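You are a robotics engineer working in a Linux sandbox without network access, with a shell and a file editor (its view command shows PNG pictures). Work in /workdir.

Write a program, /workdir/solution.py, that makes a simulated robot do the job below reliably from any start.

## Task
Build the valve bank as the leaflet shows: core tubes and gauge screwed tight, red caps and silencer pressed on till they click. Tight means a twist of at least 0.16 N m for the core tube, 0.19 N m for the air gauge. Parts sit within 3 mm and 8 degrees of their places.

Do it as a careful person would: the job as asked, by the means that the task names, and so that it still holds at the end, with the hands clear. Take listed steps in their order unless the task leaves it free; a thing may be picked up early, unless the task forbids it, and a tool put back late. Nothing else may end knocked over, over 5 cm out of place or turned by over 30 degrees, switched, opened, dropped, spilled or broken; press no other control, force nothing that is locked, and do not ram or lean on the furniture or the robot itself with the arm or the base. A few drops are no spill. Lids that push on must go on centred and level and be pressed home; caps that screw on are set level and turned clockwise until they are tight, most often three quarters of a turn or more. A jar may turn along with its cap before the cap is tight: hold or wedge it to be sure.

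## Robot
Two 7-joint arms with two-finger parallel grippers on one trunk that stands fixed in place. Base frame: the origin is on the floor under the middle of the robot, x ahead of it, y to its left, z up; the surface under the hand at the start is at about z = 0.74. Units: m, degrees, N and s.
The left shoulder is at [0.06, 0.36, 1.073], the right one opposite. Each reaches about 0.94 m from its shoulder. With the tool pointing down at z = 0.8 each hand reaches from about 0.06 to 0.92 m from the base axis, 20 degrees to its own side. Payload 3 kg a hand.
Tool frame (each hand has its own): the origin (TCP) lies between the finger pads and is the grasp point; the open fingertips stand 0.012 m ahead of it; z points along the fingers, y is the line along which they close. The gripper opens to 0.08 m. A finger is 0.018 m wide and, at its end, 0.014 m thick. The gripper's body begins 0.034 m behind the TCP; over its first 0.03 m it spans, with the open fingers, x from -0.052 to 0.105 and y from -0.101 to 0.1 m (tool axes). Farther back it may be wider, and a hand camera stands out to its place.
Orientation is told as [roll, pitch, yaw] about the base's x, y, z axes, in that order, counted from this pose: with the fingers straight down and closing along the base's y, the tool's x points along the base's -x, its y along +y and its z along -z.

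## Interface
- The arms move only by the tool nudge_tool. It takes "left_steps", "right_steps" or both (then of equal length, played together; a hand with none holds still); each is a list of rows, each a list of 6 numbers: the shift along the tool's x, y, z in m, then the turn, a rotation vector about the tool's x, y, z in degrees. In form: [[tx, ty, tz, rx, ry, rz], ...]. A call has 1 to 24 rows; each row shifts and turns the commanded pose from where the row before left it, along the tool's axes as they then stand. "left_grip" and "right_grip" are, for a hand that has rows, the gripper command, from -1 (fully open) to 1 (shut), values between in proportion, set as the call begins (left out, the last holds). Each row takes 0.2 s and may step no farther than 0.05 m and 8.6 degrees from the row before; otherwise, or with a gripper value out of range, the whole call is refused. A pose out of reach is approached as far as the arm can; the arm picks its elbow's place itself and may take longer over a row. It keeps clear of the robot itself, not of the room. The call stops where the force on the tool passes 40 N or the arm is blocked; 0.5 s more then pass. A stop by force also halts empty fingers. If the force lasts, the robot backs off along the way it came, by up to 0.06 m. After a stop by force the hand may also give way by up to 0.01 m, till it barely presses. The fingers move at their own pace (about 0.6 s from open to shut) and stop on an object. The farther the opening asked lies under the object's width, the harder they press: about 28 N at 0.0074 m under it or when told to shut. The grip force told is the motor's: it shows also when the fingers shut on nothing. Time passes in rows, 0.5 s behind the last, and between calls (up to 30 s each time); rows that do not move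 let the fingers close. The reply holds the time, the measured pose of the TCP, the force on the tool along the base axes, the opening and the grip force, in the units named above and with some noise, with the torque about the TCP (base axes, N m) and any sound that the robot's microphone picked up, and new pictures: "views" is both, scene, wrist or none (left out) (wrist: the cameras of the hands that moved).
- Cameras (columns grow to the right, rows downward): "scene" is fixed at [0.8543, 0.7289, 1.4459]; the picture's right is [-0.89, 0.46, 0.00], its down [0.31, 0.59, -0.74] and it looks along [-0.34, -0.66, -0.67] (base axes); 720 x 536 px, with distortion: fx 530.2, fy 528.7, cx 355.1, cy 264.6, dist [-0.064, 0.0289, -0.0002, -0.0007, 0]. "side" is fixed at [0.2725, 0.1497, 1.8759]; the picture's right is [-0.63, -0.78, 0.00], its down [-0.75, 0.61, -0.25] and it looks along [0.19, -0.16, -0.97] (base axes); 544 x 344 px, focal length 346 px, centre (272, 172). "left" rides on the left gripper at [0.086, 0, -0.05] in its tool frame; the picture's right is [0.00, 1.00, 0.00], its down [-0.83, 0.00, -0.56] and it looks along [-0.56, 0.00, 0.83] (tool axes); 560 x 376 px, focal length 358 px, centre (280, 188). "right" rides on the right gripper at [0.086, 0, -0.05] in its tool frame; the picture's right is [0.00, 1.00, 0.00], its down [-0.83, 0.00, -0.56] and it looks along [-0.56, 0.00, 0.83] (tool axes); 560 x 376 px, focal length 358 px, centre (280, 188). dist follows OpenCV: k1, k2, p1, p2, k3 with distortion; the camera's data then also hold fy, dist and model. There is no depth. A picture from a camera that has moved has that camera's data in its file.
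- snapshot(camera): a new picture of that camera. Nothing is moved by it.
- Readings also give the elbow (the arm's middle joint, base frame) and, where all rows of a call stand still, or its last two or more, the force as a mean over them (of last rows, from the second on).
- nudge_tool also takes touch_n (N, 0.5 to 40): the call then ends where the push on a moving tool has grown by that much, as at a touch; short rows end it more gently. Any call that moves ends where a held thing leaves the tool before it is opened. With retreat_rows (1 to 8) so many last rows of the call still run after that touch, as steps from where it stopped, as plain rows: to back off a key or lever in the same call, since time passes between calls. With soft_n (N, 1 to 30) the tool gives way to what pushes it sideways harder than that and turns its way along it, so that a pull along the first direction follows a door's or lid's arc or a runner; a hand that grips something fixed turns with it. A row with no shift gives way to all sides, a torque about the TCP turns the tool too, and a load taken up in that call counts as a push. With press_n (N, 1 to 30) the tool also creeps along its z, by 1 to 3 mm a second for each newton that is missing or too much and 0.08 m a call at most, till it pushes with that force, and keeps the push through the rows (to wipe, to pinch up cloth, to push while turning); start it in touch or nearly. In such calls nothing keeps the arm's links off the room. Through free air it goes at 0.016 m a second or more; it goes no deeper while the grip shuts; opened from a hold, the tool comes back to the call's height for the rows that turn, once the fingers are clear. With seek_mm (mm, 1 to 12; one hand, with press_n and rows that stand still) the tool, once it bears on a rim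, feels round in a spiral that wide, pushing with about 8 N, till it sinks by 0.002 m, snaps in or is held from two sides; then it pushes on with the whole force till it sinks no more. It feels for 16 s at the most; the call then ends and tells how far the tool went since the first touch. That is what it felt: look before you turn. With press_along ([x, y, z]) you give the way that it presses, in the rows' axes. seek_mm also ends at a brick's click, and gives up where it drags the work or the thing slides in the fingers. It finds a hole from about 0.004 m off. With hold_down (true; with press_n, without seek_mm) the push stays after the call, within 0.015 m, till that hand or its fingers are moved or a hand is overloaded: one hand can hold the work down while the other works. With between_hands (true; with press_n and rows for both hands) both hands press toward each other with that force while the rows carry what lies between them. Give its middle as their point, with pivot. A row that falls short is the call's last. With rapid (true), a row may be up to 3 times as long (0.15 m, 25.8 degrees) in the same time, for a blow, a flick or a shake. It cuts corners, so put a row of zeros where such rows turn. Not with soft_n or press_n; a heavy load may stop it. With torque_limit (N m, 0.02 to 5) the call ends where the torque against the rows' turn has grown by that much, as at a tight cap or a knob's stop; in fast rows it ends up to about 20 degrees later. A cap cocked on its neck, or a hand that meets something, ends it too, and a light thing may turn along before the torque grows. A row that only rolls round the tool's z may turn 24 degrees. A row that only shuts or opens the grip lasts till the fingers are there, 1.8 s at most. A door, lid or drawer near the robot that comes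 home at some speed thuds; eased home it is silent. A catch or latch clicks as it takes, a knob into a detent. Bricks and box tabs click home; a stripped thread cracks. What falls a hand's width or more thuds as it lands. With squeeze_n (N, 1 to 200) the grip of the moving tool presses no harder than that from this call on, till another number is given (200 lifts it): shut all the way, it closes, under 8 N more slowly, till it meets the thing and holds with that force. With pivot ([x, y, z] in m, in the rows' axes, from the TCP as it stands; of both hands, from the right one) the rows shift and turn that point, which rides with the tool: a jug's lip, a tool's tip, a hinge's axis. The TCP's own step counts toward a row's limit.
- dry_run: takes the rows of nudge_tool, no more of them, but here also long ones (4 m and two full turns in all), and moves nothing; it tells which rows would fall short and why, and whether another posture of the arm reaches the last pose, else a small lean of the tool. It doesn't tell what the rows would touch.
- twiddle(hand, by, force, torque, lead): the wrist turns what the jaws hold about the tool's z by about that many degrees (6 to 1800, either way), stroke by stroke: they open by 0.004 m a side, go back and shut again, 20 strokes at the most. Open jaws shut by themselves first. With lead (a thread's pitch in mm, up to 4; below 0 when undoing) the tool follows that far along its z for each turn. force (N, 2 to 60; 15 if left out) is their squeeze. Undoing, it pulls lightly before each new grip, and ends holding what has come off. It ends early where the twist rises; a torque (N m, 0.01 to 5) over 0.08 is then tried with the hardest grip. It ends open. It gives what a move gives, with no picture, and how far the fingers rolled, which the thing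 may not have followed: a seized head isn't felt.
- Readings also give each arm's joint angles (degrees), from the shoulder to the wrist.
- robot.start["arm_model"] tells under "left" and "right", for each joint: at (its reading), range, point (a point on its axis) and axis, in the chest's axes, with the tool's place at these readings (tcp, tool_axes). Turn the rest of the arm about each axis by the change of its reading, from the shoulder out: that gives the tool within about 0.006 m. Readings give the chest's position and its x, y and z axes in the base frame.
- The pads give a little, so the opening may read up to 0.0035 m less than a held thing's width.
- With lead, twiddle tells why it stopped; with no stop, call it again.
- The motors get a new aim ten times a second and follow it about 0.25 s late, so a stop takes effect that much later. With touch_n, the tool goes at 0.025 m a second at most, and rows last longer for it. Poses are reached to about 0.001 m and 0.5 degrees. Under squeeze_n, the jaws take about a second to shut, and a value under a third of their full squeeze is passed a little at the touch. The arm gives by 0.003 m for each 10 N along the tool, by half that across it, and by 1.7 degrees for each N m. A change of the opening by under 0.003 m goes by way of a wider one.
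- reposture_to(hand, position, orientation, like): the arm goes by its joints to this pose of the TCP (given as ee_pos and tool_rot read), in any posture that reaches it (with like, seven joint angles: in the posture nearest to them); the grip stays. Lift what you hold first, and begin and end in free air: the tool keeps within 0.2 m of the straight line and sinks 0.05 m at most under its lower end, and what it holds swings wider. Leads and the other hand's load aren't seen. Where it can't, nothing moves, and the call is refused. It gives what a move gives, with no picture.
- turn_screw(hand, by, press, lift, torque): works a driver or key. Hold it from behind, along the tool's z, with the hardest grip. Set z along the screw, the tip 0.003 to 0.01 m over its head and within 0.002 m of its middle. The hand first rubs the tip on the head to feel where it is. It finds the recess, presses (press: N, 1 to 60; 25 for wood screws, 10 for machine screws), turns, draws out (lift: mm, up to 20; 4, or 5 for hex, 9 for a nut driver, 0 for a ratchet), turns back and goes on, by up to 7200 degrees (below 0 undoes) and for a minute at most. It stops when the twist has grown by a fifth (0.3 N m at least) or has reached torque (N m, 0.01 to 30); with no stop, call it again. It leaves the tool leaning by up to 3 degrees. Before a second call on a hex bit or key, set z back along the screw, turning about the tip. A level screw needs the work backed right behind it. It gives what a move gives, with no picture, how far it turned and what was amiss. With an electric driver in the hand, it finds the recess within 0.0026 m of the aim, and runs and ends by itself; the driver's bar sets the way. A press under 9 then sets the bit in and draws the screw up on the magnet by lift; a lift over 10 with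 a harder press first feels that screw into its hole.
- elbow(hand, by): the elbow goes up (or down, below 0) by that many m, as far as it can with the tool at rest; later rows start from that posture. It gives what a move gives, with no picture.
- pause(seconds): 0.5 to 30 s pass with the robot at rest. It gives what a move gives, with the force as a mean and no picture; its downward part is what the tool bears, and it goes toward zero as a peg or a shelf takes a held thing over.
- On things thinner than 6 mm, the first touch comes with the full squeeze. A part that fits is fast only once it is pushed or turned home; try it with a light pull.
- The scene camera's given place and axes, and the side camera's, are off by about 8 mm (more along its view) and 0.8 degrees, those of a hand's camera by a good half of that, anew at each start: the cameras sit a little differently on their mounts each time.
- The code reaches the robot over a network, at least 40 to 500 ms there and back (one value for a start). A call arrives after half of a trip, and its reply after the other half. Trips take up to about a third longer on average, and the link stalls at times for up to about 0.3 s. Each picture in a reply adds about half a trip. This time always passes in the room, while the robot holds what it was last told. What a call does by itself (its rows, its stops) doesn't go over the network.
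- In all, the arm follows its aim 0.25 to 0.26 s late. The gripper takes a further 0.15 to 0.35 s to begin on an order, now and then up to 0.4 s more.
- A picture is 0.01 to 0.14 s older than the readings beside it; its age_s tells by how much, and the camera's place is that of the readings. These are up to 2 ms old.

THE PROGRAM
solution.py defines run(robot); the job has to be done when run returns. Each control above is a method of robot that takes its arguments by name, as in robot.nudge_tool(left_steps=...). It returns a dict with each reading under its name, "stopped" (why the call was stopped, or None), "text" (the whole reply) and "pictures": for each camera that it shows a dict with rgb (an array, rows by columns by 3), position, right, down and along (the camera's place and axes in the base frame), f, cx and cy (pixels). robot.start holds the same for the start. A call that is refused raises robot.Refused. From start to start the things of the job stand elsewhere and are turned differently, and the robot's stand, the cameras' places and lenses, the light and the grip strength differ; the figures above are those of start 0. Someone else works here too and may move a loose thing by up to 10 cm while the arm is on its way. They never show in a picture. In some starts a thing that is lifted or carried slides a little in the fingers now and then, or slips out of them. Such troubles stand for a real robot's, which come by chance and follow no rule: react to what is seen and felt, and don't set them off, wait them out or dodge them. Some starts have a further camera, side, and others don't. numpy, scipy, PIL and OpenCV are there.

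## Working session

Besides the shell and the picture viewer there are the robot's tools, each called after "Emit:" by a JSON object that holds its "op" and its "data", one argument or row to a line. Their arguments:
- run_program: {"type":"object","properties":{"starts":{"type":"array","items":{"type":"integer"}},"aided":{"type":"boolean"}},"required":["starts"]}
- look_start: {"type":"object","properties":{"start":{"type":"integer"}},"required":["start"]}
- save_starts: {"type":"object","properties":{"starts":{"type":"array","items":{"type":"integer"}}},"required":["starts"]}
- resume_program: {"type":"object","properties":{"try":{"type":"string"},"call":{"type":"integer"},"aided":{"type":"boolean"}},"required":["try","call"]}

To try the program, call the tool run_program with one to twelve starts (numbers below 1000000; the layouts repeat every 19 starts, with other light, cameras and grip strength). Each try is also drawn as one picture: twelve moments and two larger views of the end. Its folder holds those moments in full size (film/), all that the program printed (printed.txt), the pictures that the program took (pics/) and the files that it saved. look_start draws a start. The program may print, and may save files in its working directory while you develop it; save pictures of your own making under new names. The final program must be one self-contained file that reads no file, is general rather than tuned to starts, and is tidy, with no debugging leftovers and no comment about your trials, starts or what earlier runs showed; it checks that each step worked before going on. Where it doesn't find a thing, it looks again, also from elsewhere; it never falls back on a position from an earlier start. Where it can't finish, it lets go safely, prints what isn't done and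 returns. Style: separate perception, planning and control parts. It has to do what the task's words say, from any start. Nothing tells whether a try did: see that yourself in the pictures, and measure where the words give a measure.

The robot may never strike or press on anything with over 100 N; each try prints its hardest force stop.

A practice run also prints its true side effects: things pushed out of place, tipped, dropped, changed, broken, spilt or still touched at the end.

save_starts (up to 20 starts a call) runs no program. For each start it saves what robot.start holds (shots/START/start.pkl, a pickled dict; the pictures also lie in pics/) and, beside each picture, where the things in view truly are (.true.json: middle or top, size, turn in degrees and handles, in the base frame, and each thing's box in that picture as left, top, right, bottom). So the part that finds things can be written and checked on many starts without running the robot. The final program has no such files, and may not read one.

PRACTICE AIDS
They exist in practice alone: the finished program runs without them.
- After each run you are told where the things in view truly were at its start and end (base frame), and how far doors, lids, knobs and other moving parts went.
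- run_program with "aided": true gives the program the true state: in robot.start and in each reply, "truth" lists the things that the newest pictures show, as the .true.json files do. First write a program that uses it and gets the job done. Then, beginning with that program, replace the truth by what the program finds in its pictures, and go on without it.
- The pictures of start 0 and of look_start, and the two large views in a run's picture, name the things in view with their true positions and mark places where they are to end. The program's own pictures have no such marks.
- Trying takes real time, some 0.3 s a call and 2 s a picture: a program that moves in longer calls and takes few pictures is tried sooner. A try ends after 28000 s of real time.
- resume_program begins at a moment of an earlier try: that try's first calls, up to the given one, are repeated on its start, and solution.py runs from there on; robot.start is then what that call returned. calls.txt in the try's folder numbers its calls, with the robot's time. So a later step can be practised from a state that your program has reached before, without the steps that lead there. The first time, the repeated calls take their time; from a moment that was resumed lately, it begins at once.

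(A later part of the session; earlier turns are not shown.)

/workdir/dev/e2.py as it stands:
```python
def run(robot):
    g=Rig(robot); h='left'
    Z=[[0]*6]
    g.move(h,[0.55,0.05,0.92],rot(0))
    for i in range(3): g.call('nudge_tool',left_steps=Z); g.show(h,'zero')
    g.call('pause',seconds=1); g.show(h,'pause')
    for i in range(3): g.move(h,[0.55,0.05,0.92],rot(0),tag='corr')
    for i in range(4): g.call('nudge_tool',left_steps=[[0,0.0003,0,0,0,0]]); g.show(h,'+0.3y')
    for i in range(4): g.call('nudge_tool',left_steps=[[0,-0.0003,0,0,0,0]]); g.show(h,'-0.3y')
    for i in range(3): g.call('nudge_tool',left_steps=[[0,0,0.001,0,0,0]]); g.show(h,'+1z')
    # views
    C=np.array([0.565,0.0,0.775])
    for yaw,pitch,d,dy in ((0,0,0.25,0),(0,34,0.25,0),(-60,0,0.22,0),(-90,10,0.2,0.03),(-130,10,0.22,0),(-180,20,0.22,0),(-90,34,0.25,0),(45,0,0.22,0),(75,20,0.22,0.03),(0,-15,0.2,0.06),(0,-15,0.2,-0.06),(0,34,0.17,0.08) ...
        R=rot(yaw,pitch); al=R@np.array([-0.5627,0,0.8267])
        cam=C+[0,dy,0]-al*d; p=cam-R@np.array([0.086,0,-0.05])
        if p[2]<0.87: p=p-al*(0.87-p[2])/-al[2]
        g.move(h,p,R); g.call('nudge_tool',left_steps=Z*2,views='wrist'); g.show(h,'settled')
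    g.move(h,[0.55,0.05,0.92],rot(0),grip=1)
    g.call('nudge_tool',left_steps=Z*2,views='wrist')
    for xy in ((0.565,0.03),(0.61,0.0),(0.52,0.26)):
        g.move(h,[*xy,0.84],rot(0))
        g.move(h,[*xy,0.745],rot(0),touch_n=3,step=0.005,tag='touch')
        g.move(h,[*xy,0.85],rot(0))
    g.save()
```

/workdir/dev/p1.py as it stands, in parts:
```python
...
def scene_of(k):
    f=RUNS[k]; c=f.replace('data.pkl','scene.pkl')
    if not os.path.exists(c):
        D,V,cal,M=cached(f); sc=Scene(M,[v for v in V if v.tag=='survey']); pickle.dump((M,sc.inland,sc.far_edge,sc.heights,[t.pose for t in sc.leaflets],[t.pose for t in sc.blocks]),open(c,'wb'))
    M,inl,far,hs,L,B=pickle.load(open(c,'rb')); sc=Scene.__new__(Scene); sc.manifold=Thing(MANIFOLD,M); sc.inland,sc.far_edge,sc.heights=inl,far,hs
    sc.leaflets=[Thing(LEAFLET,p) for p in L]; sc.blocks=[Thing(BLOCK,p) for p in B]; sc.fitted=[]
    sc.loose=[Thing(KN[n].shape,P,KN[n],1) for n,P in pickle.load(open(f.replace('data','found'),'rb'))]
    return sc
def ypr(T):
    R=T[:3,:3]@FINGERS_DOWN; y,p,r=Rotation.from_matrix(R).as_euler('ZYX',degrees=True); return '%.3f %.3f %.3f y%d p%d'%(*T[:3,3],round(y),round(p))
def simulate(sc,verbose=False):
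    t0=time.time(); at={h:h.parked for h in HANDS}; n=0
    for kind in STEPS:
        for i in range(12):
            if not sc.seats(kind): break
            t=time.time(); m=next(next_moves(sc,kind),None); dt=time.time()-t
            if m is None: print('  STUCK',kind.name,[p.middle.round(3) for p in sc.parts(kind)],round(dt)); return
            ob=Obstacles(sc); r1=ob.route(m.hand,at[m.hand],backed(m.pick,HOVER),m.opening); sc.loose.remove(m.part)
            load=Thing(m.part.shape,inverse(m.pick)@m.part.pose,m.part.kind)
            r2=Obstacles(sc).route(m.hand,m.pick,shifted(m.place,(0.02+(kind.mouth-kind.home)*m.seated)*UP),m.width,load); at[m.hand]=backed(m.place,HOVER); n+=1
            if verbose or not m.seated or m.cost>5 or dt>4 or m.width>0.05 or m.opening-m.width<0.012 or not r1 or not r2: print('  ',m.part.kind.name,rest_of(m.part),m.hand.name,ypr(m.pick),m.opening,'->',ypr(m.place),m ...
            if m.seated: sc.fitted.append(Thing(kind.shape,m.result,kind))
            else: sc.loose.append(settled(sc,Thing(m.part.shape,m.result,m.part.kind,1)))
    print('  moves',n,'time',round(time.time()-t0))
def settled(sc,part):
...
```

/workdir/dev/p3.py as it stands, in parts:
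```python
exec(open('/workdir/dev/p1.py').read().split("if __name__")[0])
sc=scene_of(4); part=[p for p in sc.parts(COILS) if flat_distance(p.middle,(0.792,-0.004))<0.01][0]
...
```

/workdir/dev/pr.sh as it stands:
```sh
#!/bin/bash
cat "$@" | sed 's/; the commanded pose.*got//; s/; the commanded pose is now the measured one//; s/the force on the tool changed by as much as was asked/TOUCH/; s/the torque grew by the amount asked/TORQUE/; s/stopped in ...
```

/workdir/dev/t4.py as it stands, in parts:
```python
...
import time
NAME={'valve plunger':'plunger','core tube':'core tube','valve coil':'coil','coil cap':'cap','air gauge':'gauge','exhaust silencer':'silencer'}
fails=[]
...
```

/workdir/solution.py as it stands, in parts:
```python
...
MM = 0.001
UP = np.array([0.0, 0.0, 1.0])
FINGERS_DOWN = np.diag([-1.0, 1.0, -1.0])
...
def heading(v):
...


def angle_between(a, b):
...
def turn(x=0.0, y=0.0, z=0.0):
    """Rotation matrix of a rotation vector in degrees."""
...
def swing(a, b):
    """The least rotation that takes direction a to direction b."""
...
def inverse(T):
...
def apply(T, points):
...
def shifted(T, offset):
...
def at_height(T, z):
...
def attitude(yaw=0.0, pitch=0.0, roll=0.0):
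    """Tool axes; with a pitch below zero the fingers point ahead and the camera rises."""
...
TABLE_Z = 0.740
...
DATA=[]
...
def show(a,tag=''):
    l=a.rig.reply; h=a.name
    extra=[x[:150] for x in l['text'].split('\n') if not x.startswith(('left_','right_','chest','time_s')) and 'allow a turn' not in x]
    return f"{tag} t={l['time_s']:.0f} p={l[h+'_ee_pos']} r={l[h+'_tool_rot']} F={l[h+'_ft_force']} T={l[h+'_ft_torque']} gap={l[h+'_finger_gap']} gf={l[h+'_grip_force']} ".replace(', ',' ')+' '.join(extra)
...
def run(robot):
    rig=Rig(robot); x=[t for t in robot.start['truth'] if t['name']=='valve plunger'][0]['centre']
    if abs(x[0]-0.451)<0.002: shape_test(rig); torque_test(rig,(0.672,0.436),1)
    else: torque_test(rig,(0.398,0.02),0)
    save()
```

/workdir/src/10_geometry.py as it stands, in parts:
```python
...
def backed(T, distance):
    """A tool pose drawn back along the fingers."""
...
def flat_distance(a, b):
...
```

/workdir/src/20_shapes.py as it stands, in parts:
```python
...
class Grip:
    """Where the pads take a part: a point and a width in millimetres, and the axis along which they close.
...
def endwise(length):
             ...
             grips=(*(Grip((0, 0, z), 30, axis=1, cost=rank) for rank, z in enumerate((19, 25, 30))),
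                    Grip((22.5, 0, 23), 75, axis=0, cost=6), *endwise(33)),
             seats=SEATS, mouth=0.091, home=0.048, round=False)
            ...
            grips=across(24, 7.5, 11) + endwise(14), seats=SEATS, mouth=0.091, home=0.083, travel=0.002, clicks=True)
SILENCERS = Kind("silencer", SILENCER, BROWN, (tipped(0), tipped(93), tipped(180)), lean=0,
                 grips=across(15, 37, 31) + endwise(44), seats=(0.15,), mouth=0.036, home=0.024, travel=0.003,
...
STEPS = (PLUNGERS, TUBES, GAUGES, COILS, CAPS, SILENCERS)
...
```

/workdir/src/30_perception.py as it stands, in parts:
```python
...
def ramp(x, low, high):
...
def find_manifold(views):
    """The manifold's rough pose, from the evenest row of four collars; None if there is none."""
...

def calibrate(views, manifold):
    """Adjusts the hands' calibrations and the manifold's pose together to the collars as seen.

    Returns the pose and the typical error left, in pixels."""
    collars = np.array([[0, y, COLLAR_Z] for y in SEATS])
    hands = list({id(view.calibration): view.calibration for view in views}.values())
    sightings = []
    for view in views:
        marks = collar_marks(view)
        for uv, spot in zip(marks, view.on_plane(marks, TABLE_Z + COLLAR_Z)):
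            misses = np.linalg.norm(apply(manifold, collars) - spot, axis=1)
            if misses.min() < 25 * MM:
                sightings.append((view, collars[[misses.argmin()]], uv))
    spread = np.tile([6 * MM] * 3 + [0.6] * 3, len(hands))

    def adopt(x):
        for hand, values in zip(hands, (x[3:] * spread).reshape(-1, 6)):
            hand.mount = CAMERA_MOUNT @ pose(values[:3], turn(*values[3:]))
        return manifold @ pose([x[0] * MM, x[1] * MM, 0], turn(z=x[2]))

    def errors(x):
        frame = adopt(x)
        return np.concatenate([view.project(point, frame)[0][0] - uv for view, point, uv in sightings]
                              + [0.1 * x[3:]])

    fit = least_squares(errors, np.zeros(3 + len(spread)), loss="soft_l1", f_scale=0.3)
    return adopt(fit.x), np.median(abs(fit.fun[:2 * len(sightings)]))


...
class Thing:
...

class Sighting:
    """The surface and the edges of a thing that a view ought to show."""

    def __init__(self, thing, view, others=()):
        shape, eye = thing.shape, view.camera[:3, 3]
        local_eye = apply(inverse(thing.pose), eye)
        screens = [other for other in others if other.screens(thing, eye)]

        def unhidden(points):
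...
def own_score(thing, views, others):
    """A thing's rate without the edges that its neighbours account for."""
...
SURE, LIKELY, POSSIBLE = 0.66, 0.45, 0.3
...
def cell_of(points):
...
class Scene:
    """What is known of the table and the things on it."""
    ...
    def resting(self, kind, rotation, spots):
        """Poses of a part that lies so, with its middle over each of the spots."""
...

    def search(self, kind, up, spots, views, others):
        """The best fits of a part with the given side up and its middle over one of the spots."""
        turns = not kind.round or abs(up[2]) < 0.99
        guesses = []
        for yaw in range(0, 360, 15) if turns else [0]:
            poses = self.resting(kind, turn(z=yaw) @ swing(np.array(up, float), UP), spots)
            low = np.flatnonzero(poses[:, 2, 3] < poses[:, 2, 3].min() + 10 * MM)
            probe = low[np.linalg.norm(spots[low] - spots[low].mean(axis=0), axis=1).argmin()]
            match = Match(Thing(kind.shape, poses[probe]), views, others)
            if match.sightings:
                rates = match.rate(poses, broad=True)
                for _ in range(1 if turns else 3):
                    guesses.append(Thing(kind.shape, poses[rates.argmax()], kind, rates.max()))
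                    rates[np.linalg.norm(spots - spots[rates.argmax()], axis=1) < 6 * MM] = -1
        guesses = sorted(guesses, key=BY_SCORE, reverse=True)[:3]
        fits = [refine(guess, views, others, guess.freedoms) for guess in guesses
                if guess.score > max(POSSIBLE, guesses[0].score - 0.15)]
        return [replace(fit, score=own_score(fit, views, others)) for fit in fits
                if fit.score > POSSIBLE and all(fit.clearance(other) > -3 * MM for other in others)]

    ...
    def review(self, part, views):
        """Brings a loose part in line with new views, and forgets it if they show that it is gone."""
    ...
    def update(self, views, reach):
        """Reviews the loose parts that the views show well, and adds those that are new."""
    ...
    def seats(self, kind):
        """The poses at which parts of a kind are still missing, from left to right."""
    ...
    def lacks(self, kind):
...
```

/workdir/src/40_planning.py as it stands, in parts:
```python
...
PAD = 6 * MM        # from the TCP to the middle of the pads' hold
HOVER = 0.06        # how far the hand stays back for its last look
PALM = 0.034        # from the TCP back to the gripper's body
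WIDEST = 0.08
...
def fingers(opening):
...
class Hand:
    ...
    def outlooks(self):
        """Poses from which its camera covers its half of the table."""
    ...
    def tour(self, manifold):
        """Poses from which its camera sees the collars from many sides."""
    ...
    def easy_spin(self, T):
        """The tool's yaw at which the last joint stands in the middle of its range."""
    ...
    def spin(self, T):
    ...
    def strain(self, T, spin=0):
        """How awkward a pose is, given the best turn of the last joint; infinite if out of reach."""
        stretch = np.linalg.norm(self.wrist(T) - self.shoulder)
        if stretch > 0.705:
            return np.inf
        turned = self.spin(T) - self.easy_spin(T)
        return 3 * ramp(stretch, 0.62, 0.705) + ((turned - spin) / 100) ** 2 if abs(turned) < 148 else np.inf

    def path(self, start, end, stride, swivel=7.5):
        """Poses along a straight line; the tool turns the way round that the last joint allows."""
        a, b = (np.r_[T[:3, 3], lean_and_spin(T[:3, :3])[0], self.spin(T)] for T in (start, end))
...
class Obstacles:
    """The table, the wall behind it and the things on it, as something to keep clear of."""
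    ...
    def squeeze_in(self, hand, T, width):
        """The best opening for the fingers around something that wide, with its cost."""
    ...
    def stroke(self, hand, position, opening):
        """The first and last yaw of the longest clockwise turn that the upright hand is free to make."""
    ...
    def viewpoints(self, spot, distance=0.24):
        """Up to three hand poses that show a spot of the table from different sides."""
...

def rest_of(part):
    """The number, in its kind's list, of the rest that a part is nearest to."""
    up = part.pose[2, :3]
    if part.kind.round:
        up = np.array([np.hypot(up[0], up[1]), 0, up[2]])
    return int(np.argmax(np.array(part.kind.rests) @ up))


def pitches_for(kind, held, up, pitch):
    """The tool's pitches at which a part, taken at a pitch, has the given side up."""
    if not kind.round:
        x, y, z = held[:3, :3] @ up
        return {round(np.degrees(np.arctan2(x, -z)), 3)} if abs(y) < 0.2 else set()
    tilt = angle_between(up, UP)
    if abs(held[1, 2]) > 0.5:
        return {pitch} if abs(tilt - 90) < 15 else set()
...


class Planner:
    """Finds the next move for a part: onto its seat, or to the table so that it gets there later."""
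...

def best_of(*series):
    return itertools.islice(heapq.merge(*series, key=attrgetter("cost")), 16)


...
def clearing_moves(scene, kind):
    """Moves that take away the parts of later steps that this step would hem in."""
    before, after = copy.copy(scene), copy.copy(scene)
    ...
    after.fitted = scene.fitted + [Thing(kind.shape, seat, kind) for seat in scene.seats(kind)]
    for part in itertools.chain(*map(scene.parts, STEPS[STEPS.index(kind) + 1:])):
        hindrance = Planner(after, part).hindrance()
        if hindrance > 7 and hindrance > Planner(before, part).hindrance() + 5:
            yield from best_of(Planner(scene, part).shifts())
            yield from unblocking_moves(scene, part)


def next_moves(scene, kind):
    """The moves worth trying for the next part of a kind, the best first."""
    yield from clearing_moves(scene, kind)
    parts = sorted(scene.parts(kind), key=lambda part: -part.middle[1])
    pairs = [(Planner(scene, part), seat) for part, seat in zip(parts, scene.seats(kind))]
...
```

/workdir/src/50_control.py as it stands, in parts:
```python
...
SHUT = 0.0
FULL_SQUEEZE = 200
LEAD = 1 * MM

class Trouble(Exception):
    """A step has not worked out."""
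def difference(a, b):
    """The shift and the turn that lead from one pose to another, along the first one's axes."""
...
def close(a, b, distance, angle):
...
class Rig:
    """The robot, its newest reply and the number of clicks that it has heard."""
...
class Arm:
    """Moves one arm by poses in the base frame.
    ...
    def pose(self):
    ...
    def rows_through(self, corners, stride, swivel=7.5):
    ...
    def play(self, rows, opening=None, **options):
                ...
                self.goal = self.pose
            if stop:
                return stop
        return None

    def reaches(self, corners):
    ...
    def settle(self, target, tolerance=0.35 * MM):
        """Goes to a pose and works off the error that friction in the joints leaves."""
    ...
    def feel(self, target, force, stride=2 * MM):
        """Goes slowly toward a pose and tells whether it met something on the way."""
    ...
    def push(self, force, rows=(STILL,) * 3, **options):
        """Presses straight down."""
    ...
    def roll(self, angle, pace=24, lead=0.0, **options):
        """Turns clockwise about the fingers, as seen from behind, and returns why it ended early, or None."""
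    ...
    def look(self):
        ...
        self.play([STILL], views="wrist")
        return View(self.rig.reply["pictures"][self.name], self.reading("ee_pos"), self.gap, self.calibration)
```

```bash
cd /workdir; python - <<'EOF'
p='src/40_planning.py'; s=open(p).read()
s=s.replace('''        if stretch > 0.705:
            return np.inf
        turned = self.spin(T) - self.easy_spin(T)
        return 3 * ramp(stretch, 0.62, 0.705) + ((turned - spin) / 100) ** 2 if abs(turned) < 148 else np.inf
''','''        turned = self.spin(T) - self.easy_spin(T)
        if stretch > 0.719 or abs(turned) > 148:
            return np.inf
        return np.interp(stretch, (0.62, 0.705, 0.719), (0, 3, 12)) + ((turned - spin) / 100) ** 2
''')
s=s.replace('''    for part in itertools.chain(*map(scene.parts, STEPS[STEPS.index(kind) + 1:])):
        hindrance = Planner(after, part).hindrance()
        if hindrance > 7 and hindrance > Planner(before, part).hindrance() + 5:
''','''    for part in itertools.chain(*map(scene.parts, STEPS[STEPS.index(kind) + 1:])):
        near = any(flat_distance(part.middle, seat[:, 3]) < 0.16 for seat in scene.seats(kind))
        hindrance = Planner(after, part).hindrance() if near else 0
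        if hindrance > 7 and hindrance > Planner(before, part).hindrance() + 5:
''')
s=s.replace('''    yield from clearing_moves(scene, kind)
''','''    if kind is not STEPS[0] and len(scene.seats(kind)) == len(kind.seats):
        yield from clearing_moves(scene, kind)
''')
open(p,'w').write(s)
p='src/20_shapes.py'; s=open(p).read()
s=s.replace("Grip((22.5, 0, 23), 75, axis=0, cost=6), *endwise(33)),","Grip((22.5, 0, 23), 75, axis=0, cost=6), Grip((30, 0, 23), 19, axis=1, cost=8), *endwise(33)),")
open(p,'w').write(s)
p='dev/p1.py'; s=open(p).read()
s=s.replace("or dt>4 ","or dt>8 ").replace("or m.opening-m.width<0.012 ","")
open(p,'w').write(s)
EOF
python dev/p3.py | cut -c1-300; timeout 500 python dev/p1.py 4 | sed 's/np.float64//g' | cut -c1-200
```

```text
[0.78211021 0.01694092 0.74      ] -65.44107119829665 [0.66794577 0.03022682 0.74      ] [0.9067522  0.13329275 0.74      ] 0.6497844744531337
[('coil', array([ 0.791, -0.004,  0.756])), ('coil', array([ 0.785, -0.106,  0.756])), ('plunger', array([0.798, 0.086, 0.759]))]
now 6 [(np.float64(12.9), 'left', '0.782 0.017 0.771 y-65 p0', 0.039, np.float64(0.003)), (np.float64(13.5), 'left', '0.782 0.017 0.776 y-65 p0', 0.039, np.float64(0.008)), (np.float64(15.9), 'left', '0.784 0.013 0.771 y-65 p0', 0.039, np.float64(0.003)), (np.float64(16.4), 'left', '0.784 0.013 0.77
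bare 6 [(np.float64(12.9), 'left', '0.782 0.017 0.771 y-65 p0', 0.039, np.float64(0.003)), (np.float64(13.5), 'left', '0.782 0.017 0.776 y-65 p0', 0.039, np.float64(0.008)), (np.float64(15.9), 'left', '0.784 0.013 0.771 y-65 p0', 0.039, np.float64(0.003)), (np.float64(16.4), 'left', '0.784 0.013 0.7
plunger 6 [(np.float64(13.5), 'left', '0.782 0.017 0.776 y-65 p0', 0.039, np.float64(0.003)), (np.float64(14.1), 'left', '0.782 0.017 0.771 y-65 p0', 0.039, np.float64(0.002)), (np.float64(16.4), 'left', '0.784 0.013 0.771 y-65 p0', 0.046, np.float64(0.002)), (np.float64(16.4), 'left', '0.784 0.013 
core tube 0 []
air gauge 0 []
start29
   plunger 0 right 0.856 -0.404 0.776 y40 p0 0.028 -> 0.668 -0.060 0.804 y75 p0 0.028 True c9.5 t0.3 (3, (1.05)) (3, (0.85))
   plunger 0 right 0.874 -0.233 0.776 y20 p-15 0.028 -> 0.429 -0.001 0.776 y60 p-15 0.028 False c4.7 t2.0 (3, (0.86)) (3, (0.85))
   coil 0 left 0.782 0.017 0.776 y-65 p0 0.039 -> 0.430 0.023 0.776 y-90 p0 0.046 False c9.5 t1.7 (3, (0.86)) (3, (0.86))
   air gauge 2 right 0.437 -0.108 0.765 y-9 p-25 0.057 -> 0.669 -0.125 0.805 y-75 p65 0.057 True c8.0 t4.3 (3, (0.87)) (3, (0.85))
   cap 0 left 0.835 0.156 0.756 y-30 p-15 0.04 -> 0.430 0.002 0.756 y-90 p-15 0.04 False c3.8 t1.5 (3, (0.9)) (3, (0.88))
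   cap 0 right 0.859 -0.277 0.756 y20 p-15 0.04 -> 0.430 -0.002 0.756 y90 p-15 0.04 False c4.0 t2.3 (3, (0.9)) (3, (0.85))
  moves 22 time 25
```

```bash
cd /workdir; cat > src/60_job.py <<'EOF'


class Job:
    """Builds the valve bank step by step, and keeps the scene up to date as it goes."""

    def __init__(self, robot):
        self.rig = Rig(robot)
        self.arms = {hand: Arm(self.rig, hand) for hand in HANDS}
        self.scene, self.failed = None, []

    # ---- Getting about

    def route(self, arm, start, end, opening, load=None):
        corners = Obstacles(self.scene).route(arm.hand, start, end, opening, load) if self.scene else [end]
        if corners is None:
            raise Trouble(f"there is no free way for the {arm.name} arm")
        return corners

    def travel(self, arm, target, opening=SHUT):
        """Takes the hand over everything to a pose; empty fingers take the opening on the way."""
        if arm.load:
            arm.move(*self.route(arm, arm.goal, target, arm.gap, arm.load), stride=0.025)
        else:
            lift, *rest = self.route(arm, arm.goal, target, max(opening, arm.gap))
            arm.move(lift, *rest, opening=opening, squeeze_n=FULL_SQUEEZE)

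    def park(self, arm):
        if not close(arm.goal, arm.hand.parked, 0.01, 5):
            self.travel(arm, arm.hand.parked, WIDEST)

    def arm_for(self, hand):
        """The arm of a hand, once the other one is out of its way."""
        for arm in self.arms.values():
            if arm.hand is not hand:
                self.park(arm)
        return self.arms[hand]

    # ---- Looking

    def views_from(self, stations):
        """A view from each (hand, pose) that can be got at."""
        for hand, T in stations:
            arm = self.arm_for(hand)
            if arm.reaches(self.route(arm, arm.goal, T, WIDEST)):
                self.travel(arm, T, WIDEST)
                yield arm.look()

    def survey(self):
        """Finds the manifold, calibrates the cameras on it and finds everything else."""
        overview = []
        for rise, yaw in ((0.0, 0), (-0.03, 40), (0.04, -40)):
            overview += self.views_from((hand, shifted(T, rise * UP) @ pose(rotation=turn(z=yaw)))
                                        for hand in HANDS for T in hand.outlooks())
            manifold = find_manifold(overview)
            if manifold is not None:
                views = [*overview, *self.views_from((hand, T) for hand in HANDS[::-1] for T in hand.tour(manifold))]
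                manifold, error = calibrate(views, manifold)
                if error < 1.0:
                    self.scene = Scene(manifold, overview)
                    self.scene.discover(views)
                    return views
        raise Trouble("the manifold was not found")

    def search(self, kinds, views=(), spot=None):
        """Looks around a spot, and then all over the table, till no part of the kinds is missing."""
        scene, views = self.scene, list(views)

        def missing():
            return [kind for kind in kinds if scene.lacks(kind)]

        def look(stations):
            for view in self.views_from(itertools.takewhile(lambda _: missing(), stations)):
                views.append(view)
                scene.update(views[-3:], reach=0.5)

        def comb(rests):
            for kind in kinds:
                for up in kind.rests[rests]:
                    if views and scene.lacks(kind):
                        scene.comb(kind, up, views)

        if spot is not None and missing():
            look(Obstacles(scene).viewpoints(spot))
        comb(slice(0, 1))
        look(scouting(scene, spot))
        comb(slice(None))

    # ---- Taking and putting down

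    def aim(self, arm, move):
        """Looks at a part from close by. Returns the move as corrected, or None if it no longer suits."""
        part, before = move.part, move.part.pose
        self.travel(arm, backed(move.pick, HOVER), move.opening)
        view = arm.look()
        self.scene.review(part, [view])
        self.scene.discover([view], reach=0.22, least=SURE)
        pick = part.pose @ inverse(before) @ move.pick
        if part not in self.scene.loose or not close(pick, move.pick, 8 * MM, 12):
            return None
        _, opening = Obstacles(self.scene, without=part).squeeze_in(arm.hand, pick, move.width)
        return opening and replace(move, pick=pick, opening=opening)

    def take(self, arm, move):
        part = move.part
        arm.move(backed(move.pick, HOVER - 5 * MM), opening=move.opening)
        if arm.feel(move.pick, force=6, stride=5 * MM) and not close(arm.pose, move.pick, 1.5 * MM, 3):
            raise Trouble(f"the fingers met something on their way to the {part.kind.name}")
        arm.settle(move.pick, tolerance=0.6 * MM)
        arm.grip(SHUT)
        if abs(arm.gap - move.width + 0.5 * MM) > 3 * MM:
            raise Trouble(f"the fingers did not close on the {part.kind.name}")
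        self.scene.loose.remove(part)
        arm.load = replace(part, pose=inverse(move.pick) @ part.pose)

    def carry(self, arm, result):
        """Brings the load to just over a pose, and finds out how it sits in the fingers by then."""
        self.travel(arm, shifted(result, 0.02 * UP) @ inverse(arm.load.pose))
        if arm.gap < 4 * MM:
            raise Trouble(f"the {arm.load.kind.name} has slipped out")
        arm.load.pose = pose_in_hand(arm.load, arm.look())

    def let_go(self, arm, opening):
        """Opens the fingers and returns the part as it was left."""
        part, arm.load = replace(arm.load, pose=arm.pose @ arm.load.pose), None
        arm.grip(opening)
        return part

    def set_down(self, arm, result, opening):
        self.carry(arm, result)
        place = result @ inverse(arm.load.pose)
        arm.move(shifted(place, 0.012 * UP))
        arm.feel(shifted(place, -6 * MM * UP), force=2)
        self.scene.loose.append(self.scene.settled(self.let_go(arm, opening)))
        arm.move(backed(arm.goal, HOVER), stride=0.02)

    # ---- Fitting

    def insert(self, arm, move):
        """Brings the load into its seat, as far as it goes without being screwed or pressed."""
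        kind = arm.load.kind

        def tool_at(height):
            return at_height(move.result, TABLE_Z + height) @ inverse(arm.load.pose)

        def entered():
            return (arm.pose @ arm.load.pose)[2, 3] < TABLE_Z + kind.home + kind.travel + 1.6 * MM

        self.carry(arm, at_height(move.result, TABLE_Z + kind.mouth))
        _, release = Obstacles(self.scene).squeeze_in(arm.hand, tool_at(kind.home), move.width)
        if release is None:
            raise Trouble(f"the {kind.name} has slid too far in the fingers")
        arm.settle(tool_at(kind.mouth + 4 * MM))
        arm.feel(tool_at(kind.home - 3 * MM), force=4)
        for attempt in range(4):
            if entered():
                return release
            if attempt % 2 and not kind.round:
                held = arm.goal @ arm.load.pose
                turns = [held @ pose(rotation=turn(z=yaw)) @ inverse(arm.load.pose) for yaw in (3, -3, 0)]
                arm.push(6, arm.rows_through(turns, stride=MM, swivel=1))
            else:
                arm.push(8, seek_mm=3)
        if not entered():
            raise Trouble(f"the {kind.name} does not go into its seat")
        return release

    def press_home(self, arm, clicks):
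        for force in (10, 16, 24):
            if self.rig.clicks == clicks:
                arm.push(force)
        return self.rig.clicks > clicks

    def come_over(self, arm, position, opening):
        """Brings the open hand over a seated part, wound back; returns how far it is free to turn there."""
        first, last = Obstacles(self.scene).stroke(arm.hand, position, opening)
        if first - last < 20:
            raise Trouble("there is no room to turn the hand")
        if angle_between(arm.goal[:3, 2], -UP) > 3 or flat_distance(arm.goal[:, 3], position) > 3 * MM:
            arm.move(backed(arm.goal, HOVER), stride=0.02)
            self.travel(arm, pose(position + HOVER * UP, attitude(first)), opening + 8 * MM)
            arm.feel(pose(position, attitude(first)), force=6, stride=5 * MM)
        arm.grip(opening)
        arm.roll(arm.hand.spin(arm.goal) - first)
        return first - last

    def run_down(self, arm, kind, seat):
        """Turns a part down its thread in long strokes; the hand may hold it already. Ends open."""
        grip, turned = kind.grips[0], 0.0
        opening = (grip.width + 9) * MM
        while turned < kind.thread.angle + 60:
            rise = max(kind.travel * (1 - turned / kind.thread.angle), 0)
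            position = seat[:3, 3] + (grip.point[2] * MM + PAD + rise) * UP
            if turned or arm.gap > grip.width * MM + 2 * MM:
                span = self.come_over(arm, position, opening)
                arm.settle(pose(position, attitude(arm.hand.spin(arm.goal))), tolerance=0.6 * MM)
                arm.grip(SHUT, squeeze=SCREW_SQUEEZE)
                if abs(arm.gap - grip.width * MM) > 3 * MM:
                    raise Trouble(f"the {kind.name} is not on its seat")
            else:
                first, last = Obstacles(self.scene).stroke(arm.hand, position, opening)
                span = arm.hand.spin(arm.goal) - last
            start = arm.hand.spin(arm.pose)
            stop = arm.roll(span, lead=LEAD, torque_limit=0.1, squeeze_n=SCREW_SQUEEZE)
            turned += max(start - arm.hand.spin(arm.pose), 30)
            arm.grip(opening)
            if stop and turned > kind.thread.angle - 90:
                return

    def tighten(self, arm, kind, seat):
        """Turns slowly till the twist is well past tight, and tells whether it got there."""
        grip, nut = kind.grips[0], kind.thread.nut
        top = seat[:3, 3] + kind.shape.corners[:, 2].max() * UP
        position = top - (PALM - 1.6 * MM) * UP if nut else seat[:3, 3] + (grip.point[2] * MM + PAD) * UP
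        opening = nut + 0.011 if nut else (grip.width + 9) * MM
        for _ in range(4):
            span = self.come_over(arm, position, opening)
            arm.roll(max(span / 2 - 25, 0))
            wound = pose(position, attitude(arm.hand.spin(arm.goal)))
            if nut:
                arm.settle(shifted(wound, 4 * MM * UP), tolerance=0.6 * MM)
                if not arm.feel(shifted(wound, -3 * MM * UP), force=3) or arm.pose[2, 3] > position[2] + 0.4 * MM:
                    return False
                wound = at_height(wound, arm.pose[2, 3] + 0.6 * MM)
            arm.settle(wound)
            arm.grip(SHUT, squeeze=SCREW_SQUEEZE)
            stop = arm.roll(min(span, 48), pace=2, torque_limit=kind.thread.tight + 0.08)
            arm.grip(opening)
            if stop and "torque" in stop:
                return True
        return False

    def fit(self, arm, move):
        kind, clicks = move.part.kind, self.rig.clicks
        release = self.insert(arm, move)
        if kind.clicks and not self.press_home(arm, clicks):
            raise Trouble(f"the {kind.name} has not clicked")
        if kind.thread:
            arm.load = None
            if angle_between(arm.goal[:3, 2], -UP) > 3:
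                arm.grip(release)
            for _ in range(3):
                self.run_down(arm, kind, move.result)
                if self.tighten(arm, kind, move.result):
                    break
            else:
                raise Trouble(f"the {kind.name} does not get tight")
        else:
            self.let_go(arm, release)
        self.scene.fitted.append(Thing(kind.shape, move.result, kind))
        arm.move(backed(arm.goal, HOVER), stride=0.02)

    # ---- The whole

    def choose(self, kind):
        """The best move that has not failed before and that the arm can make."""
        for move in next_moves(self.scene, kind):
            if any(close(move.pick, pick, 6 * MM, 25) for pick in self.failed):
                continue
            arm, hover = self.arm_for(move.hand), backed(move.pick, HOVER)
            load = replace(move.part, pose=inverse(move.pick) @ move.part.pose)
            over = shifted(move.place, (0.02 + move.seated * (kind.mouth - kind.home)) * UP)
            there = Obstacles(self.scene).route(move.hand, arm.goal, hover, move.opening)
            on = Obstacles(self.scene, without=move.part).route(move.hand, move.pick, over, move.width, load)
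            if there and on and arm.reaches([*there, move.pick, *on, move.place]):
                return move
        raise Trouble(f"no {kind.name} can be got at")

    def recover(self, arm, move):
        """Puts the load back where it came from, or else backs off with empty fingers."""
        if arm.load:
            arm.grip(SHUT)
            if arm.gap > 4 * MM:
                return self.set_down(arm, move.part.pose, move.opening)
            arm.load = None
        elif arm.gap < move.width + 4 * MM:
            arm.grip(move.opening)
        arm.move(backed(arm.goal, HOVER / 2), stride=0.02)

    def advance(self, kind):
        """Makes one move toward fitting the parts of a kind; returns the spot where one may have got lost."""
        planned = self.choose(kind)
        arm = self.arms[planned.hand]
        try:
            move = self.aim(arm, planned)
            if move:
                self.take(arm, move)
                if move.seated:
                    self.fit(arm, move)
                else:
                    self.set_down(arm, move.result, move.release)
        except Trouble as trouble:
            print(f"Trying again: {trouble}.")
            self.failed.append(planned.pick)
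            self.recover(arm, planned)
        return arm.pose[:3, 3]

    def build(self):
        self.search(STEPS, self.survey()) if self.scene else None
        views = self.survey()
        self.search(STEPS, views)
        for kind in STEPS:
            for _ in range(6 * len(kind.seats) + 10):
                if self.scene.seats(kind):
                    spot = self.advance(kind)
                    self.search([kind], spot=spot)
            if self.scene.seats(kind):
                raise Trouble(f"a {kind.name} could not be fitted")

    def finish(self):
        """Takes the hands out of the way and says what is left undone."""
        for arm in self.arms.values():
            try:
                self.park(arm)
            except Trouble as trouble:
                print(f"Not parked: {trouble}.")
        left = [(kind, len(self.scene.seats(kind) if self.scene else kind.seats)) for kind in STEPS]
        undone = [f"{count} x {kind.name}" for kind, count in left if count]
        print(f"Not fitted: {', '.join(undone)}." if undone else "The valve bank is built.")


def run(robot):
    job = Job(robot)
    try:
        job.build()
    except Trouble as trouble:
        print(f"Giving up: {trouble}.")
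    job.finish()
EOF
python - <<'EOF'
p='/workdir/src/60_job.py'; s=open(p).read()
s=s.replace("        self.search(STEPS, self.survey()) if self.scene else None\n","")
s=s.replace("lift, *rest = self.route(arm, arm.goal, target, max(opening, arm.gap))\n            arm.move(lift, *rest, opening=opening, squeeze_n=FULL_SQUEEZE)","corners = self.route(arm, arm.goal, target, max(opening, arm.gap))\n            arm.move(*corners, opening=opening, squeeze_n=FULL_SQUEEZE)")
open(p,'w').write(s)
p='/workdir/src/50_control.py'; s=open(p).read()
s=s.replace("FULL_SQUEEZE = 200\n","FULL_SQUEEZE, SCREW_SQUEEZE = 200, 24\n")
open(p,'w').write(s)
p='/workdir/src/30_perception.py'; s=open(p).read()
s=s.replace('''    def search(self, kind, up, spots''','''    def settled(self, part):
        """A part that was let go, as it will come to rest."""
        up, now = np.array(part.kind.rests[rest_of(part)], float), part.pose[2, :3]
        if part.kind.round:
            up = turn(z=heading(now)) @ up
        rotation = swing(part.pose[:3, :3] @ up, UP) @ part.pose[:3, :3]
        return replace(part, pose=self.resting(part.kind, rotation, part.middle[None])[0])

    def search(self, kind, up, spots''')
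q='/workdir/src/40_planning.py'; t=open(q).read()
a=t.index('def rest_of'); b=t.index('def pitches_for'); f=t[a:b]; t=t[:a]+t[b:]
s=s.replace('class Sighting:',f+'class Sighting:')
open(p,'w').write(s)
t=t.replace('''def best_of(''','''def scouting(scene, spot):
    """Hand poses that show every patch of the table from two sides, the patches near a spot first."""
    grid = np.array(list(itertools.product(np.arange(0.32, 1.0, 0.18), np.arange(-0.66, 0.67, 0.22), [TABLE_Z])))
    middle = scene.manifold.middle if spot is None else spot
    patches = sorted(grid[scene.inland[cell_of(grid)] > 0], key=lambda patch: flat_distance(patch, middle))
    for side, patch in itertools.product((0, 1), patches):
        yield from Obstacles(scene).viewpoints(patch)[side:side + 1]


def best_of(''')
open(q,'w').write(t)
EOF
cat > dev/dlog.py <<'EOF'


# ---------------- development logging ----------------
import pickle, time, traceback, functools
LOG = open('log.txt', 'w'); CALLS = open('replies.txt', 'w'); DATA = open('views.pkl', 'wb'); JOB = []; NV = [0]; NC = [0]
def log(*a):
    t = JOB[0].rig.reply['time_s'] if JOB else 0
    print('%4.0f #%d' % (t, NC[0]), *a, file=LOG, flush=True)
def f3(v, n=4): return '(' + ' '.join(f'{x:.{n}f}' for x in v) + ')'
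def ypr(T):
    y, p, r = Rotation.from_matrix(T[:3, :3] @ FINGERS_DOWN).as_euler('ZYX', degrees=True)
    return '%.3f %.3f %.3f y%d p%d' % (*T[:3, 3], round(y), round(p))
def desc(p): return '%s%s t%d s%.2f' % (p.kind.name, f3(p.middle), angle_between(p.pose[:3, 2], UP), p.score)
TN = {'plunger': 'valve plunger', 'core tube': 'core tube', 'coil': 'valve coil', 'cap': 'coil cap', 'air gauge': 'air gauge', 'silencer': 'exhaust silencer'}
def true_of(kind, xyz):
    L = [t for t in JOB[0].rig.reply.get('truth') or [] if t['name'] == TN[kind.name] and np.linalg.norm(np.subtract(t['centre'], xyz)) < 0.15]
    if not L: return ''
    t = min(L, key=lambda t: np.linalg.norm(np.subtract(t['centre'], xyz)))
    return 'TRUE d=%s tilt %s yaw %s' % (f3((np.array(t['centre']) - xyz) * 1000, 1), t['tilt'], t['yaw'])
_ask = Rig.ask
def ask(self, tool, **kw):
    r = _ask(self, tool, **kw); NC[0] += 1
    h = 'left' if 'left_steps' in kw else 'right'
    opts = {k: v for k, v in kw.items() if not k.endswith('steps')}
    extra = ' | '.join(x[:260] for x in r['text'].split('\n') if not x.startswith(('left_', 'right_', 'chest', 'time_s')) and 'allow a turn' not in x)
    if tool == 'dry_run':
        print(NC[0], 'dry', h, {k: v for k, v in r.items() if k not in ('text', 'truth', 'pictures') and not k.startswith(('left_', 'right_', 'chest'))}, extra, file=CALLS, flush=True)
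        if 'short' in r['text']: log('  veto', extra[:200])
    else:
        print(NC[0], f"t={r['time_s']:.1f} {h} n={len(kw[h+'_steps'])} {opts} p={r[h+'_ee_pos']} r={r[h+'_tool_rot']} F={r[h+'_ft_force']} T={r[h+'_ft_torque']} gap={r[h+'_finger_gap']} gf={r[h+'_grip_force']} el={r[h+'_elbow'][2]} q={r[h+'_joint angles']}".replace(', ', ' '), extra, file=CALLS, flush=True)
        if 'heard' in r['text'] and 'snap' not in r['text']: log('  HEARD', [x for x in r['text'].split('\n') if 'heard' in x])
        if r['stopped'] and not any(w in r['stopped'] for w in ('as was asked', 'amount asked', 'it sank')): log('  STOP', r['stopped'][:200])
        if r[h + '_elbow'][2] < 0.95: log('  LOW ELBOW', r[h + '_elbow'])
    return r
Rig.ask = ask
_look = Arm.look
def look(self):
    v = _look(self); r = self.rig.reply; p = dict(r['pictures'][self.name]); p['png'] = cv2.imencode('.png', p.pop('rgb')[..., ::-1])[1].tobytes()
    sc = JOB[0].scene; dump = lambda L: [(t.kind.name, t.pose, t.score) for t in L]
    pickle.dump(dict(n=NV[0], hand=self.name, pic=p, tcp=r[self.name + '_ee_pos'], gap=self.gap, truth=r.get('truth'), mount=self.calibration.mount, gain=self.calibration.gain,
                     load=self.load and dump([self.load])[0], loose=sc and dump(sc.loose), fitted=sc and dump(sc.fitted), manifold=sc and sc.manifold.pose), DATA); DATA.flush()
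    v.n = NV[0]; NV[0] += 1
    return v
Arm.look = look
def after(owner, name, say):
    f = getattr(owner, name) if owner else globals()[name]
    @functools.wraps(f)
    def g(*a, **k):
        t = time.process_time(); c = NC[0]
        try: r = f(*a, **k)
        except Trouble as e:
            if not getattr(e, 'told', 0): log('  TROUBLE in', name, e); e.told = 1
            raise
        m = say(r, *a, **k)
        if m: log(m, ('cpu %.0f' % (time.process_time() - t)) if time.process_time() - t > 6 else '')
        return r
    setattr(owner, name, g) if owner else globals().__setitem__(name, g)
def foot(arm): return 'foot %.1f' % (((arm.pose @ arm.load.pose)[2, 3] - TABLE_Z) * 1000) if arm.load else 'z %.4f' % arm.pose[2, 3]
after(None, 'calibrate', lambda r, *a: 'manifold %s %.2f err %.2f' % (f3(r[0][:2, 3]), heading(r[0][:, 0]), r[1]))
after(Job, 'survey', lambda r, s: 'survey: ' + ' '.join('%s %d' % (k.name, sum(p.kind is k for p in s.scene.loose)) for k in STEPS) + ' blocks %d leaflets %d odd: ' % (len(s.scene.blocks), len(s.scene.leaflets)) + '; '.join(desc(p) for p in s.scene.loose if rest_of(p)))
after(Job, 'choose', lambda m, s, k: 'MOVE %s %s [%s] o%.3f -> [%s] %s c%.1f' % (desc(m.part), m.hand.name, ypr(m.pick), m.opening, ypr(m.place), 'seat' if m.seated else 'TABLE', m.cost))
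after(Job, 'aim', lambda r, s, arm, m: '  aim v%d %s s%.2f %s %s' % (NV[0] - 1, ('corr ' + f3((r.pick - m.pick)[:2, 3] * 1000, 1)) if r else 'REPLAN ' + (desc(m.part) if m.part in s.scene.loose else 'GONE'), m.part.score, true_of(m.part.kind, m.part.middle), ''))
_pih = pose_in_hand
def pose_in_hand(load, view):
    r = _pih(load, view); d, w = difference(load.pose, r); th = Thing(load.shape, view.tool @ r)
    log('  hand v%d' % view.n, 'SLID %s %s' % (f3(d * 1000, 1), f3(w, 0)) if np.abs(d).max() > 0 else '', 's%.2f' % own_score(th, [view], []), 'gap', view.gap, true_of(load.kind, th.middle))
    return r
after(Job, 'take', lambda *a: None); after(Job, 'carry', lambda *a: None); after(Job, 'fit', lambda *a: None); after(Job, 'advance', lambda *a: None)
after(Job, 'insert', lambda r, s, arm, m: '  in ' + foot(arm) + ' ' + true_of(m.part.kind, apply(m.result, m.part.shape.middle)))
after(Arm, 'push', lambda r, arm, force, *a, **k: '  push %d%s %s %s' % (force, ' SEEK' if k else '', foot(arm), 'snap' if 'snap' in arm.rig.reply['text'] else ''))
after(Job, 'run_down', lambda r, s, arm, k, seat: '  run_down ' + true_of(k, apply(seat, k.shape.middle)))
after(Job, 'tighten', lambda r, s, arm, k, seat: '  tighten %s z %.4f ' % (r, arm.pose[2, 3]) + true_of(k, apply(seat, k.shape.middle)))
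after(Job, 'set_down', lambda r, s, arm, res, o: '  set ' + desc(s.scene.loose[-1]) + ' ' + true_of(s.scene.loose[-1].kind, s.scene.loose[-1].middle))
after(Scene, 'comb', lambda r, s, k, up, v: '  comb %s %s lacks %s' % (k.name, f3(up, 1), s.lacks(k)))
after(Scene, 'update', lambda r, s, v, reach: '  update v%d lacks %s' % (v[-1].n, [k.name for k in STEPS if s.lacks(k)]))
_disc = Scene.discover
def discover(self, views, *a, **k):
    n = len(self.loose); _disc(self, views, *a, **k)
    if n:
        for p in self.loose[n:]: log('  NEW', desc(p), true_of(p.kind, p.middle))
Scene.discover = discover
_init = Job.__init__
def init(self, robot): _init(self, robot); JOB.append(self)
Job.__init__ = init
_Sinit = Scene.__init__
def sinit(self, *a):
    _Sinit(self, *a); pickle.dump((self.manifold.pose, self.inland.astype(np.float16), self.far_edge, self.heights.astype(np.float32), [t.pose for t in self.leaflets], [t.pose for t in self.blocks]), open('scene.pkl', 'wb'))
Scene.__init__ = sinit
_run = run
def run(robot):
    try: _run(robot)
    except Exception: log(traceback.format_exc()); print('CRASH')
    log('END cpu %.0f' % time.process_time())
EOF
cat > dev/mk.sh <<'EOF'
cd /workdir; cat src/*.py > solution.py; [ "$1" = log ] && cat dev/dlog.py >> solution.py; python -m py_compile solution.py && (python -m pyflakes solution.py 2>/dev/null | head -20); wc -l solution.py
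EOF
sh dev/mk.sh log; df -h /workdir | tail -1; du -sh runs
```

```text
1802 solution.py
/dev/vda        252G  1.7G   80G   2% /
171M	runs
```

```bash
cd /workdir; python - <<'EOF'
p='/workdir/src/60_job.py'; s=open(p).read()
s=s.replace('''            if stop and turned > kind.thread.angle - 90:
                return
''','''            if stop:
                return
''')
open(p,'w').write(s)
EOF
sh dev/mk.sh log; nohup sh -c 'for i in $(seq 1 120); do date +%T; free -m | sed -n 2p; ps -eo rss,pcpu,cmd --sort=-rss | sed -n 2,4p | cut -c1-100; sleep 30; done' > view/mon.txt 2>&1 &
```

```text
1802 solution.py
```

Emit:
{"op": "run_program", "data": {
  "starts": [19,29,37],
  "aided": true
}}

```text
start 19: the program ran to its end; ended at 855 s after 477 calls; force stops 0; side effects: none; picture: runs/011_start19/film.png
truly, at the start (base frame, m): valve plunger middle [0.451, 0.153, 0.759], turned -157.0 degrees; valve coil middle [0.439, 0.07, 0.757], turned -146.0 degrees; valve plunger middle [0.545, 0.445, 0.759], turned 30.0 degrees; valve coil middle [0.672, 0.038, 0.757], turned 108.0 degrees; valve plunger middle [0.477, -0.382, 0.759], turned -116.0 degrees; valve coil middle [0.676, -0.043, 0.757], turned 34.0 degrees; valve plunger middle [0.457, -0.181, 0.759], turned -121.0 degrees; valve coil middle [0.442, -0.061, 0.757], turned -77.0 degrees; core tube middle [0.403, 0.15, 0.767], turned -141.0 degrees; coil cap middle [0.697, 0.133, 0.747], turned -126.0 degrees; core tube middle [0.672, 0.436, 0.767], turned -53.0 degrees; coil cap middle [0.634, 0.385, 0.747], turned 8.0 degrees; core tube middle [0.711, -0.169, 0.767], turned 17.0 degrees; coil cap middle [0.387, -0.351, 0.747], turned 133.0 degrees; core tube middle [0.801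, -0.415, 0.767], turned -140.0 degrees; coil cap middle [0.577, -0.496, 0.747], turned 113.0 degrees
truly, at the end (base frame, m): valve plunger middle [0.568, 0.01, 0.787], turned 179.0 degrees; valve coil middle [0.439, 0.07, 0.757], turned -146.0 degrees; valve plunger middle [0.568, 0.07, 0.787], turned 5.0 degrees; valve coil middle [0.672, 0.038, 0.757], turned 108.0 degrees; valve plunger middle [0.568, -0.11, 0.787], turned -72.0 degrees; valve coil middle [0.676, -0.043, 0.757], turned 34.0 degrees; valve plunger middle [0.568, -0.05, 0.787], turned -116.0 degrees; valve coil middle [0.442, -0.061, 0.757], turned -77.0 degrees; core tube middle [0.568, 0.01, 0.803], turned -22.0 degrees; coil cap middle [0.697, 0.133, 0.747], turned -126.0 degrees; core tube middle [0.568, 0.07, 0.803], turned 56.0 degrees; coil cap middle [0.634, 0.385, 0.747], turned 8.0 degrees; core tube middle [0.568, -0.05, 0.803], turned -174.0 degrees; coil cap middle [0.387, -0.351, 0.747], turned 133.0 degrees; core tube middle [0.568, -0.11, 0.803], turned 25.0 degrees; coil cap middle [0.577, -0.496, 0.747], turned 113.0 degrees
Trying again: the right arm was held up: stopped in row 8 (right hand): the held thing left the tool; the commanded pose is now the measured one.
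Giving up: the left arm was held up: the pose is out of reach.
Not parked: the left arm was held up: the pose is out of reach.
Not fitted: 1 x air gauge, 4 x coil, 4 x cap, 1 x silencer.

start 29: the program ran to its end; ended at 2127 s after 880 calls; force stops 0; side effects: none; picture: runs/011_start29/film.png
truly, at the start (base frame, m): valve plunger middle [0.798, 0.086, 0.759], turned -132.0 degrees; valve coil middle [0.792, -0.003, 0.757], turned -155.0 degrees; valve plunger middle [0.615, 0.513, 0.759], turned -25.0 degrees; valve coil middle [0.776, 0.441, 0.757], turned 163.0 degrees; valve plunger middle [0.857, -0.404, 0.759], turned 12.0 degrees; valve coil middle [0.786, -0.106, 0.757], turned 16.0 degrees; valve plunger middle [0.876, -0.233, 0.759], turned -41.0 degrees; valve coil middle [0.584, -0.173, 0.757], turned 171.0 degrees; core tube middle [0.737, 0.568, 0.767], turned -172.0 degrees; coil cap middle [0.734, 0.269, 0.747], turned 124.0 degrees; core tube middle [0.816, 0.254, 0.767], turned -170.0 degrees; coil cap middle [0.837, 0.155, 0.747], turned 59.0 degrees; core tube middle [0.66, -0.37, 0.767], turned -127.0 degrees; coil cap middle [0.861, -0.276, 0.747], turned -38.0 degrees; core tube middle [0.676, -0.251, 0.767], turned -49.0 degrees; coil cap middle [0.623, -0.316, 0.747], turned 66.0 degrees
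truly, at the end (base frame, m): valve coil middle [0.69, 0.06, 0.805], turned -90.0 degrees; valve coil middle [0.69, 0.12, 0.805], turned -91.0 degrees; valve coil middle [0.69, 0.001, 0.805], turned -90.0 degrees; valve coil middle [0.69, -0.06, 0.805], turned -90.0 degrees; core tube middle [0.668, 0.12, 0.803], turned -72.0 degrees; coil cap middle [0.668, 0.12, 0.83], turned 84.0 degrees; core tube middle [0.668, 0.06, 0.803], turned -51.0 degrees; coil cap middle [0.668, 0.06, 0.83], turned -1.0 degrees; core tube middle [0.668, -0.06, 0.803], turned 38.0 degrees; coil cap middle [0.668, 0.0, 0.83], turned 32.0 degrees; core tube middle [0.668, 0.0, 0.803], turned 112.0 degrees; coil cap middle [0.668, -0.06, 0.83], turned 106.0 degrees; air gauge middle [0.668, -0.12, 0.788], turned -55.0 degrees; exhaust silencer middle [0.668, 0.18, 0.786], turned 105.0 degrees
Trying again: the air gauge is not on its seat.
Trying again: the air gauge has slid too far in the fingers.
The valve bank is built.

start 37: the program ran to its end; ended at 1211 s after 669 calls; force stops 0; side effects: none; picture: runs/011_start37/film.png
truly, at the start (base frame, m): valve plunger middle [0.652, 0.025, 0.759], turned 39.0 degrees; valve coil middle [0.703, -0.08, 0.757], turned 173.0 degrees; valve plunger middle [0.429, 0.317, 0.759], turned 85.0 degrees; valve coil middle [0.693, 0.4, 0.757], turned 177.0 degrees; valve plunger middle [0.472, -0.388, 0.759], turned -132.0 degrees; valve coil middle [0.692, -0.273, 0.757], turned -8.0 degrees; valve plunger middle [0.812, -0.485, 0.759], turned -72.0 degrees; valve coil middle [0.78, -0.337, 0.757], turned 168.0 degrees; core tube middle [0.398, 0.02, 0.767], turned -38.0 degrees; coil cap middle [0.761, 0.233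, 0.747], turned -112.0 degrees; core tube middle [0.598, 0.212, 0.767], turned 82.0 degrees; coil cap middle [0.446, 0.301, 0.747], turned -144.0 degrees; core tube middle [0.549, -0.576, 0.767], turned 10.0 degrees; coil cap middle [0.837, -0.491, 0.747], turned 49.0 degrees; core tube middle [0.894, -0.396, 0.767], turned 107.0 degrees; coil cap middle [0.663, -0.408, 0.747], turned 81.0 degrees
truly, at the end (base frame, m): valve coil middle [0.59, -0.09, 0.805], turned -90.0 degrees; valve coil middle [0.59, -0.03, 0.805], turned -90.0 degrees; valve coil middle [0.59, -0.15, 0.805], turned -91.0 degrees; valve coil middle [0.59, -0.209, 0.805], turned -90.0 degrees; core tube middle [0.568, -0.09, 0.803], turned 107.0 degrees; coil cap middle [0.568, -0.09, 0.83], turned -143.0 degrees; core tube middle [0.568, -0.03, 0.803], turned -165.0 degrees; coil cap middle [0.568, -0.03, 0.83], turned 175.0 degrees; core tube middle [0.568, -0.21, 0.803], turned -169.0 degrees; coil cap middle [0.568, -0.21, 0.83], turned 102.0 degrees; core tube middle [0.568, -0.15, 0.803], turned -49.0 degrees; coil cap middle [0.568, -0.15, 0.83], turned 131.0 degrees; air gauge middle [0.568, -0.27, 0.788], turned 143.0 degrees; exhaust silencer middle [0.568, 0.03, 0.786], turned -152.0 degrees; plunger block middle [0.56, -0.443, 0.751], turned -91.0 degrees
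The valve bank is built.
```

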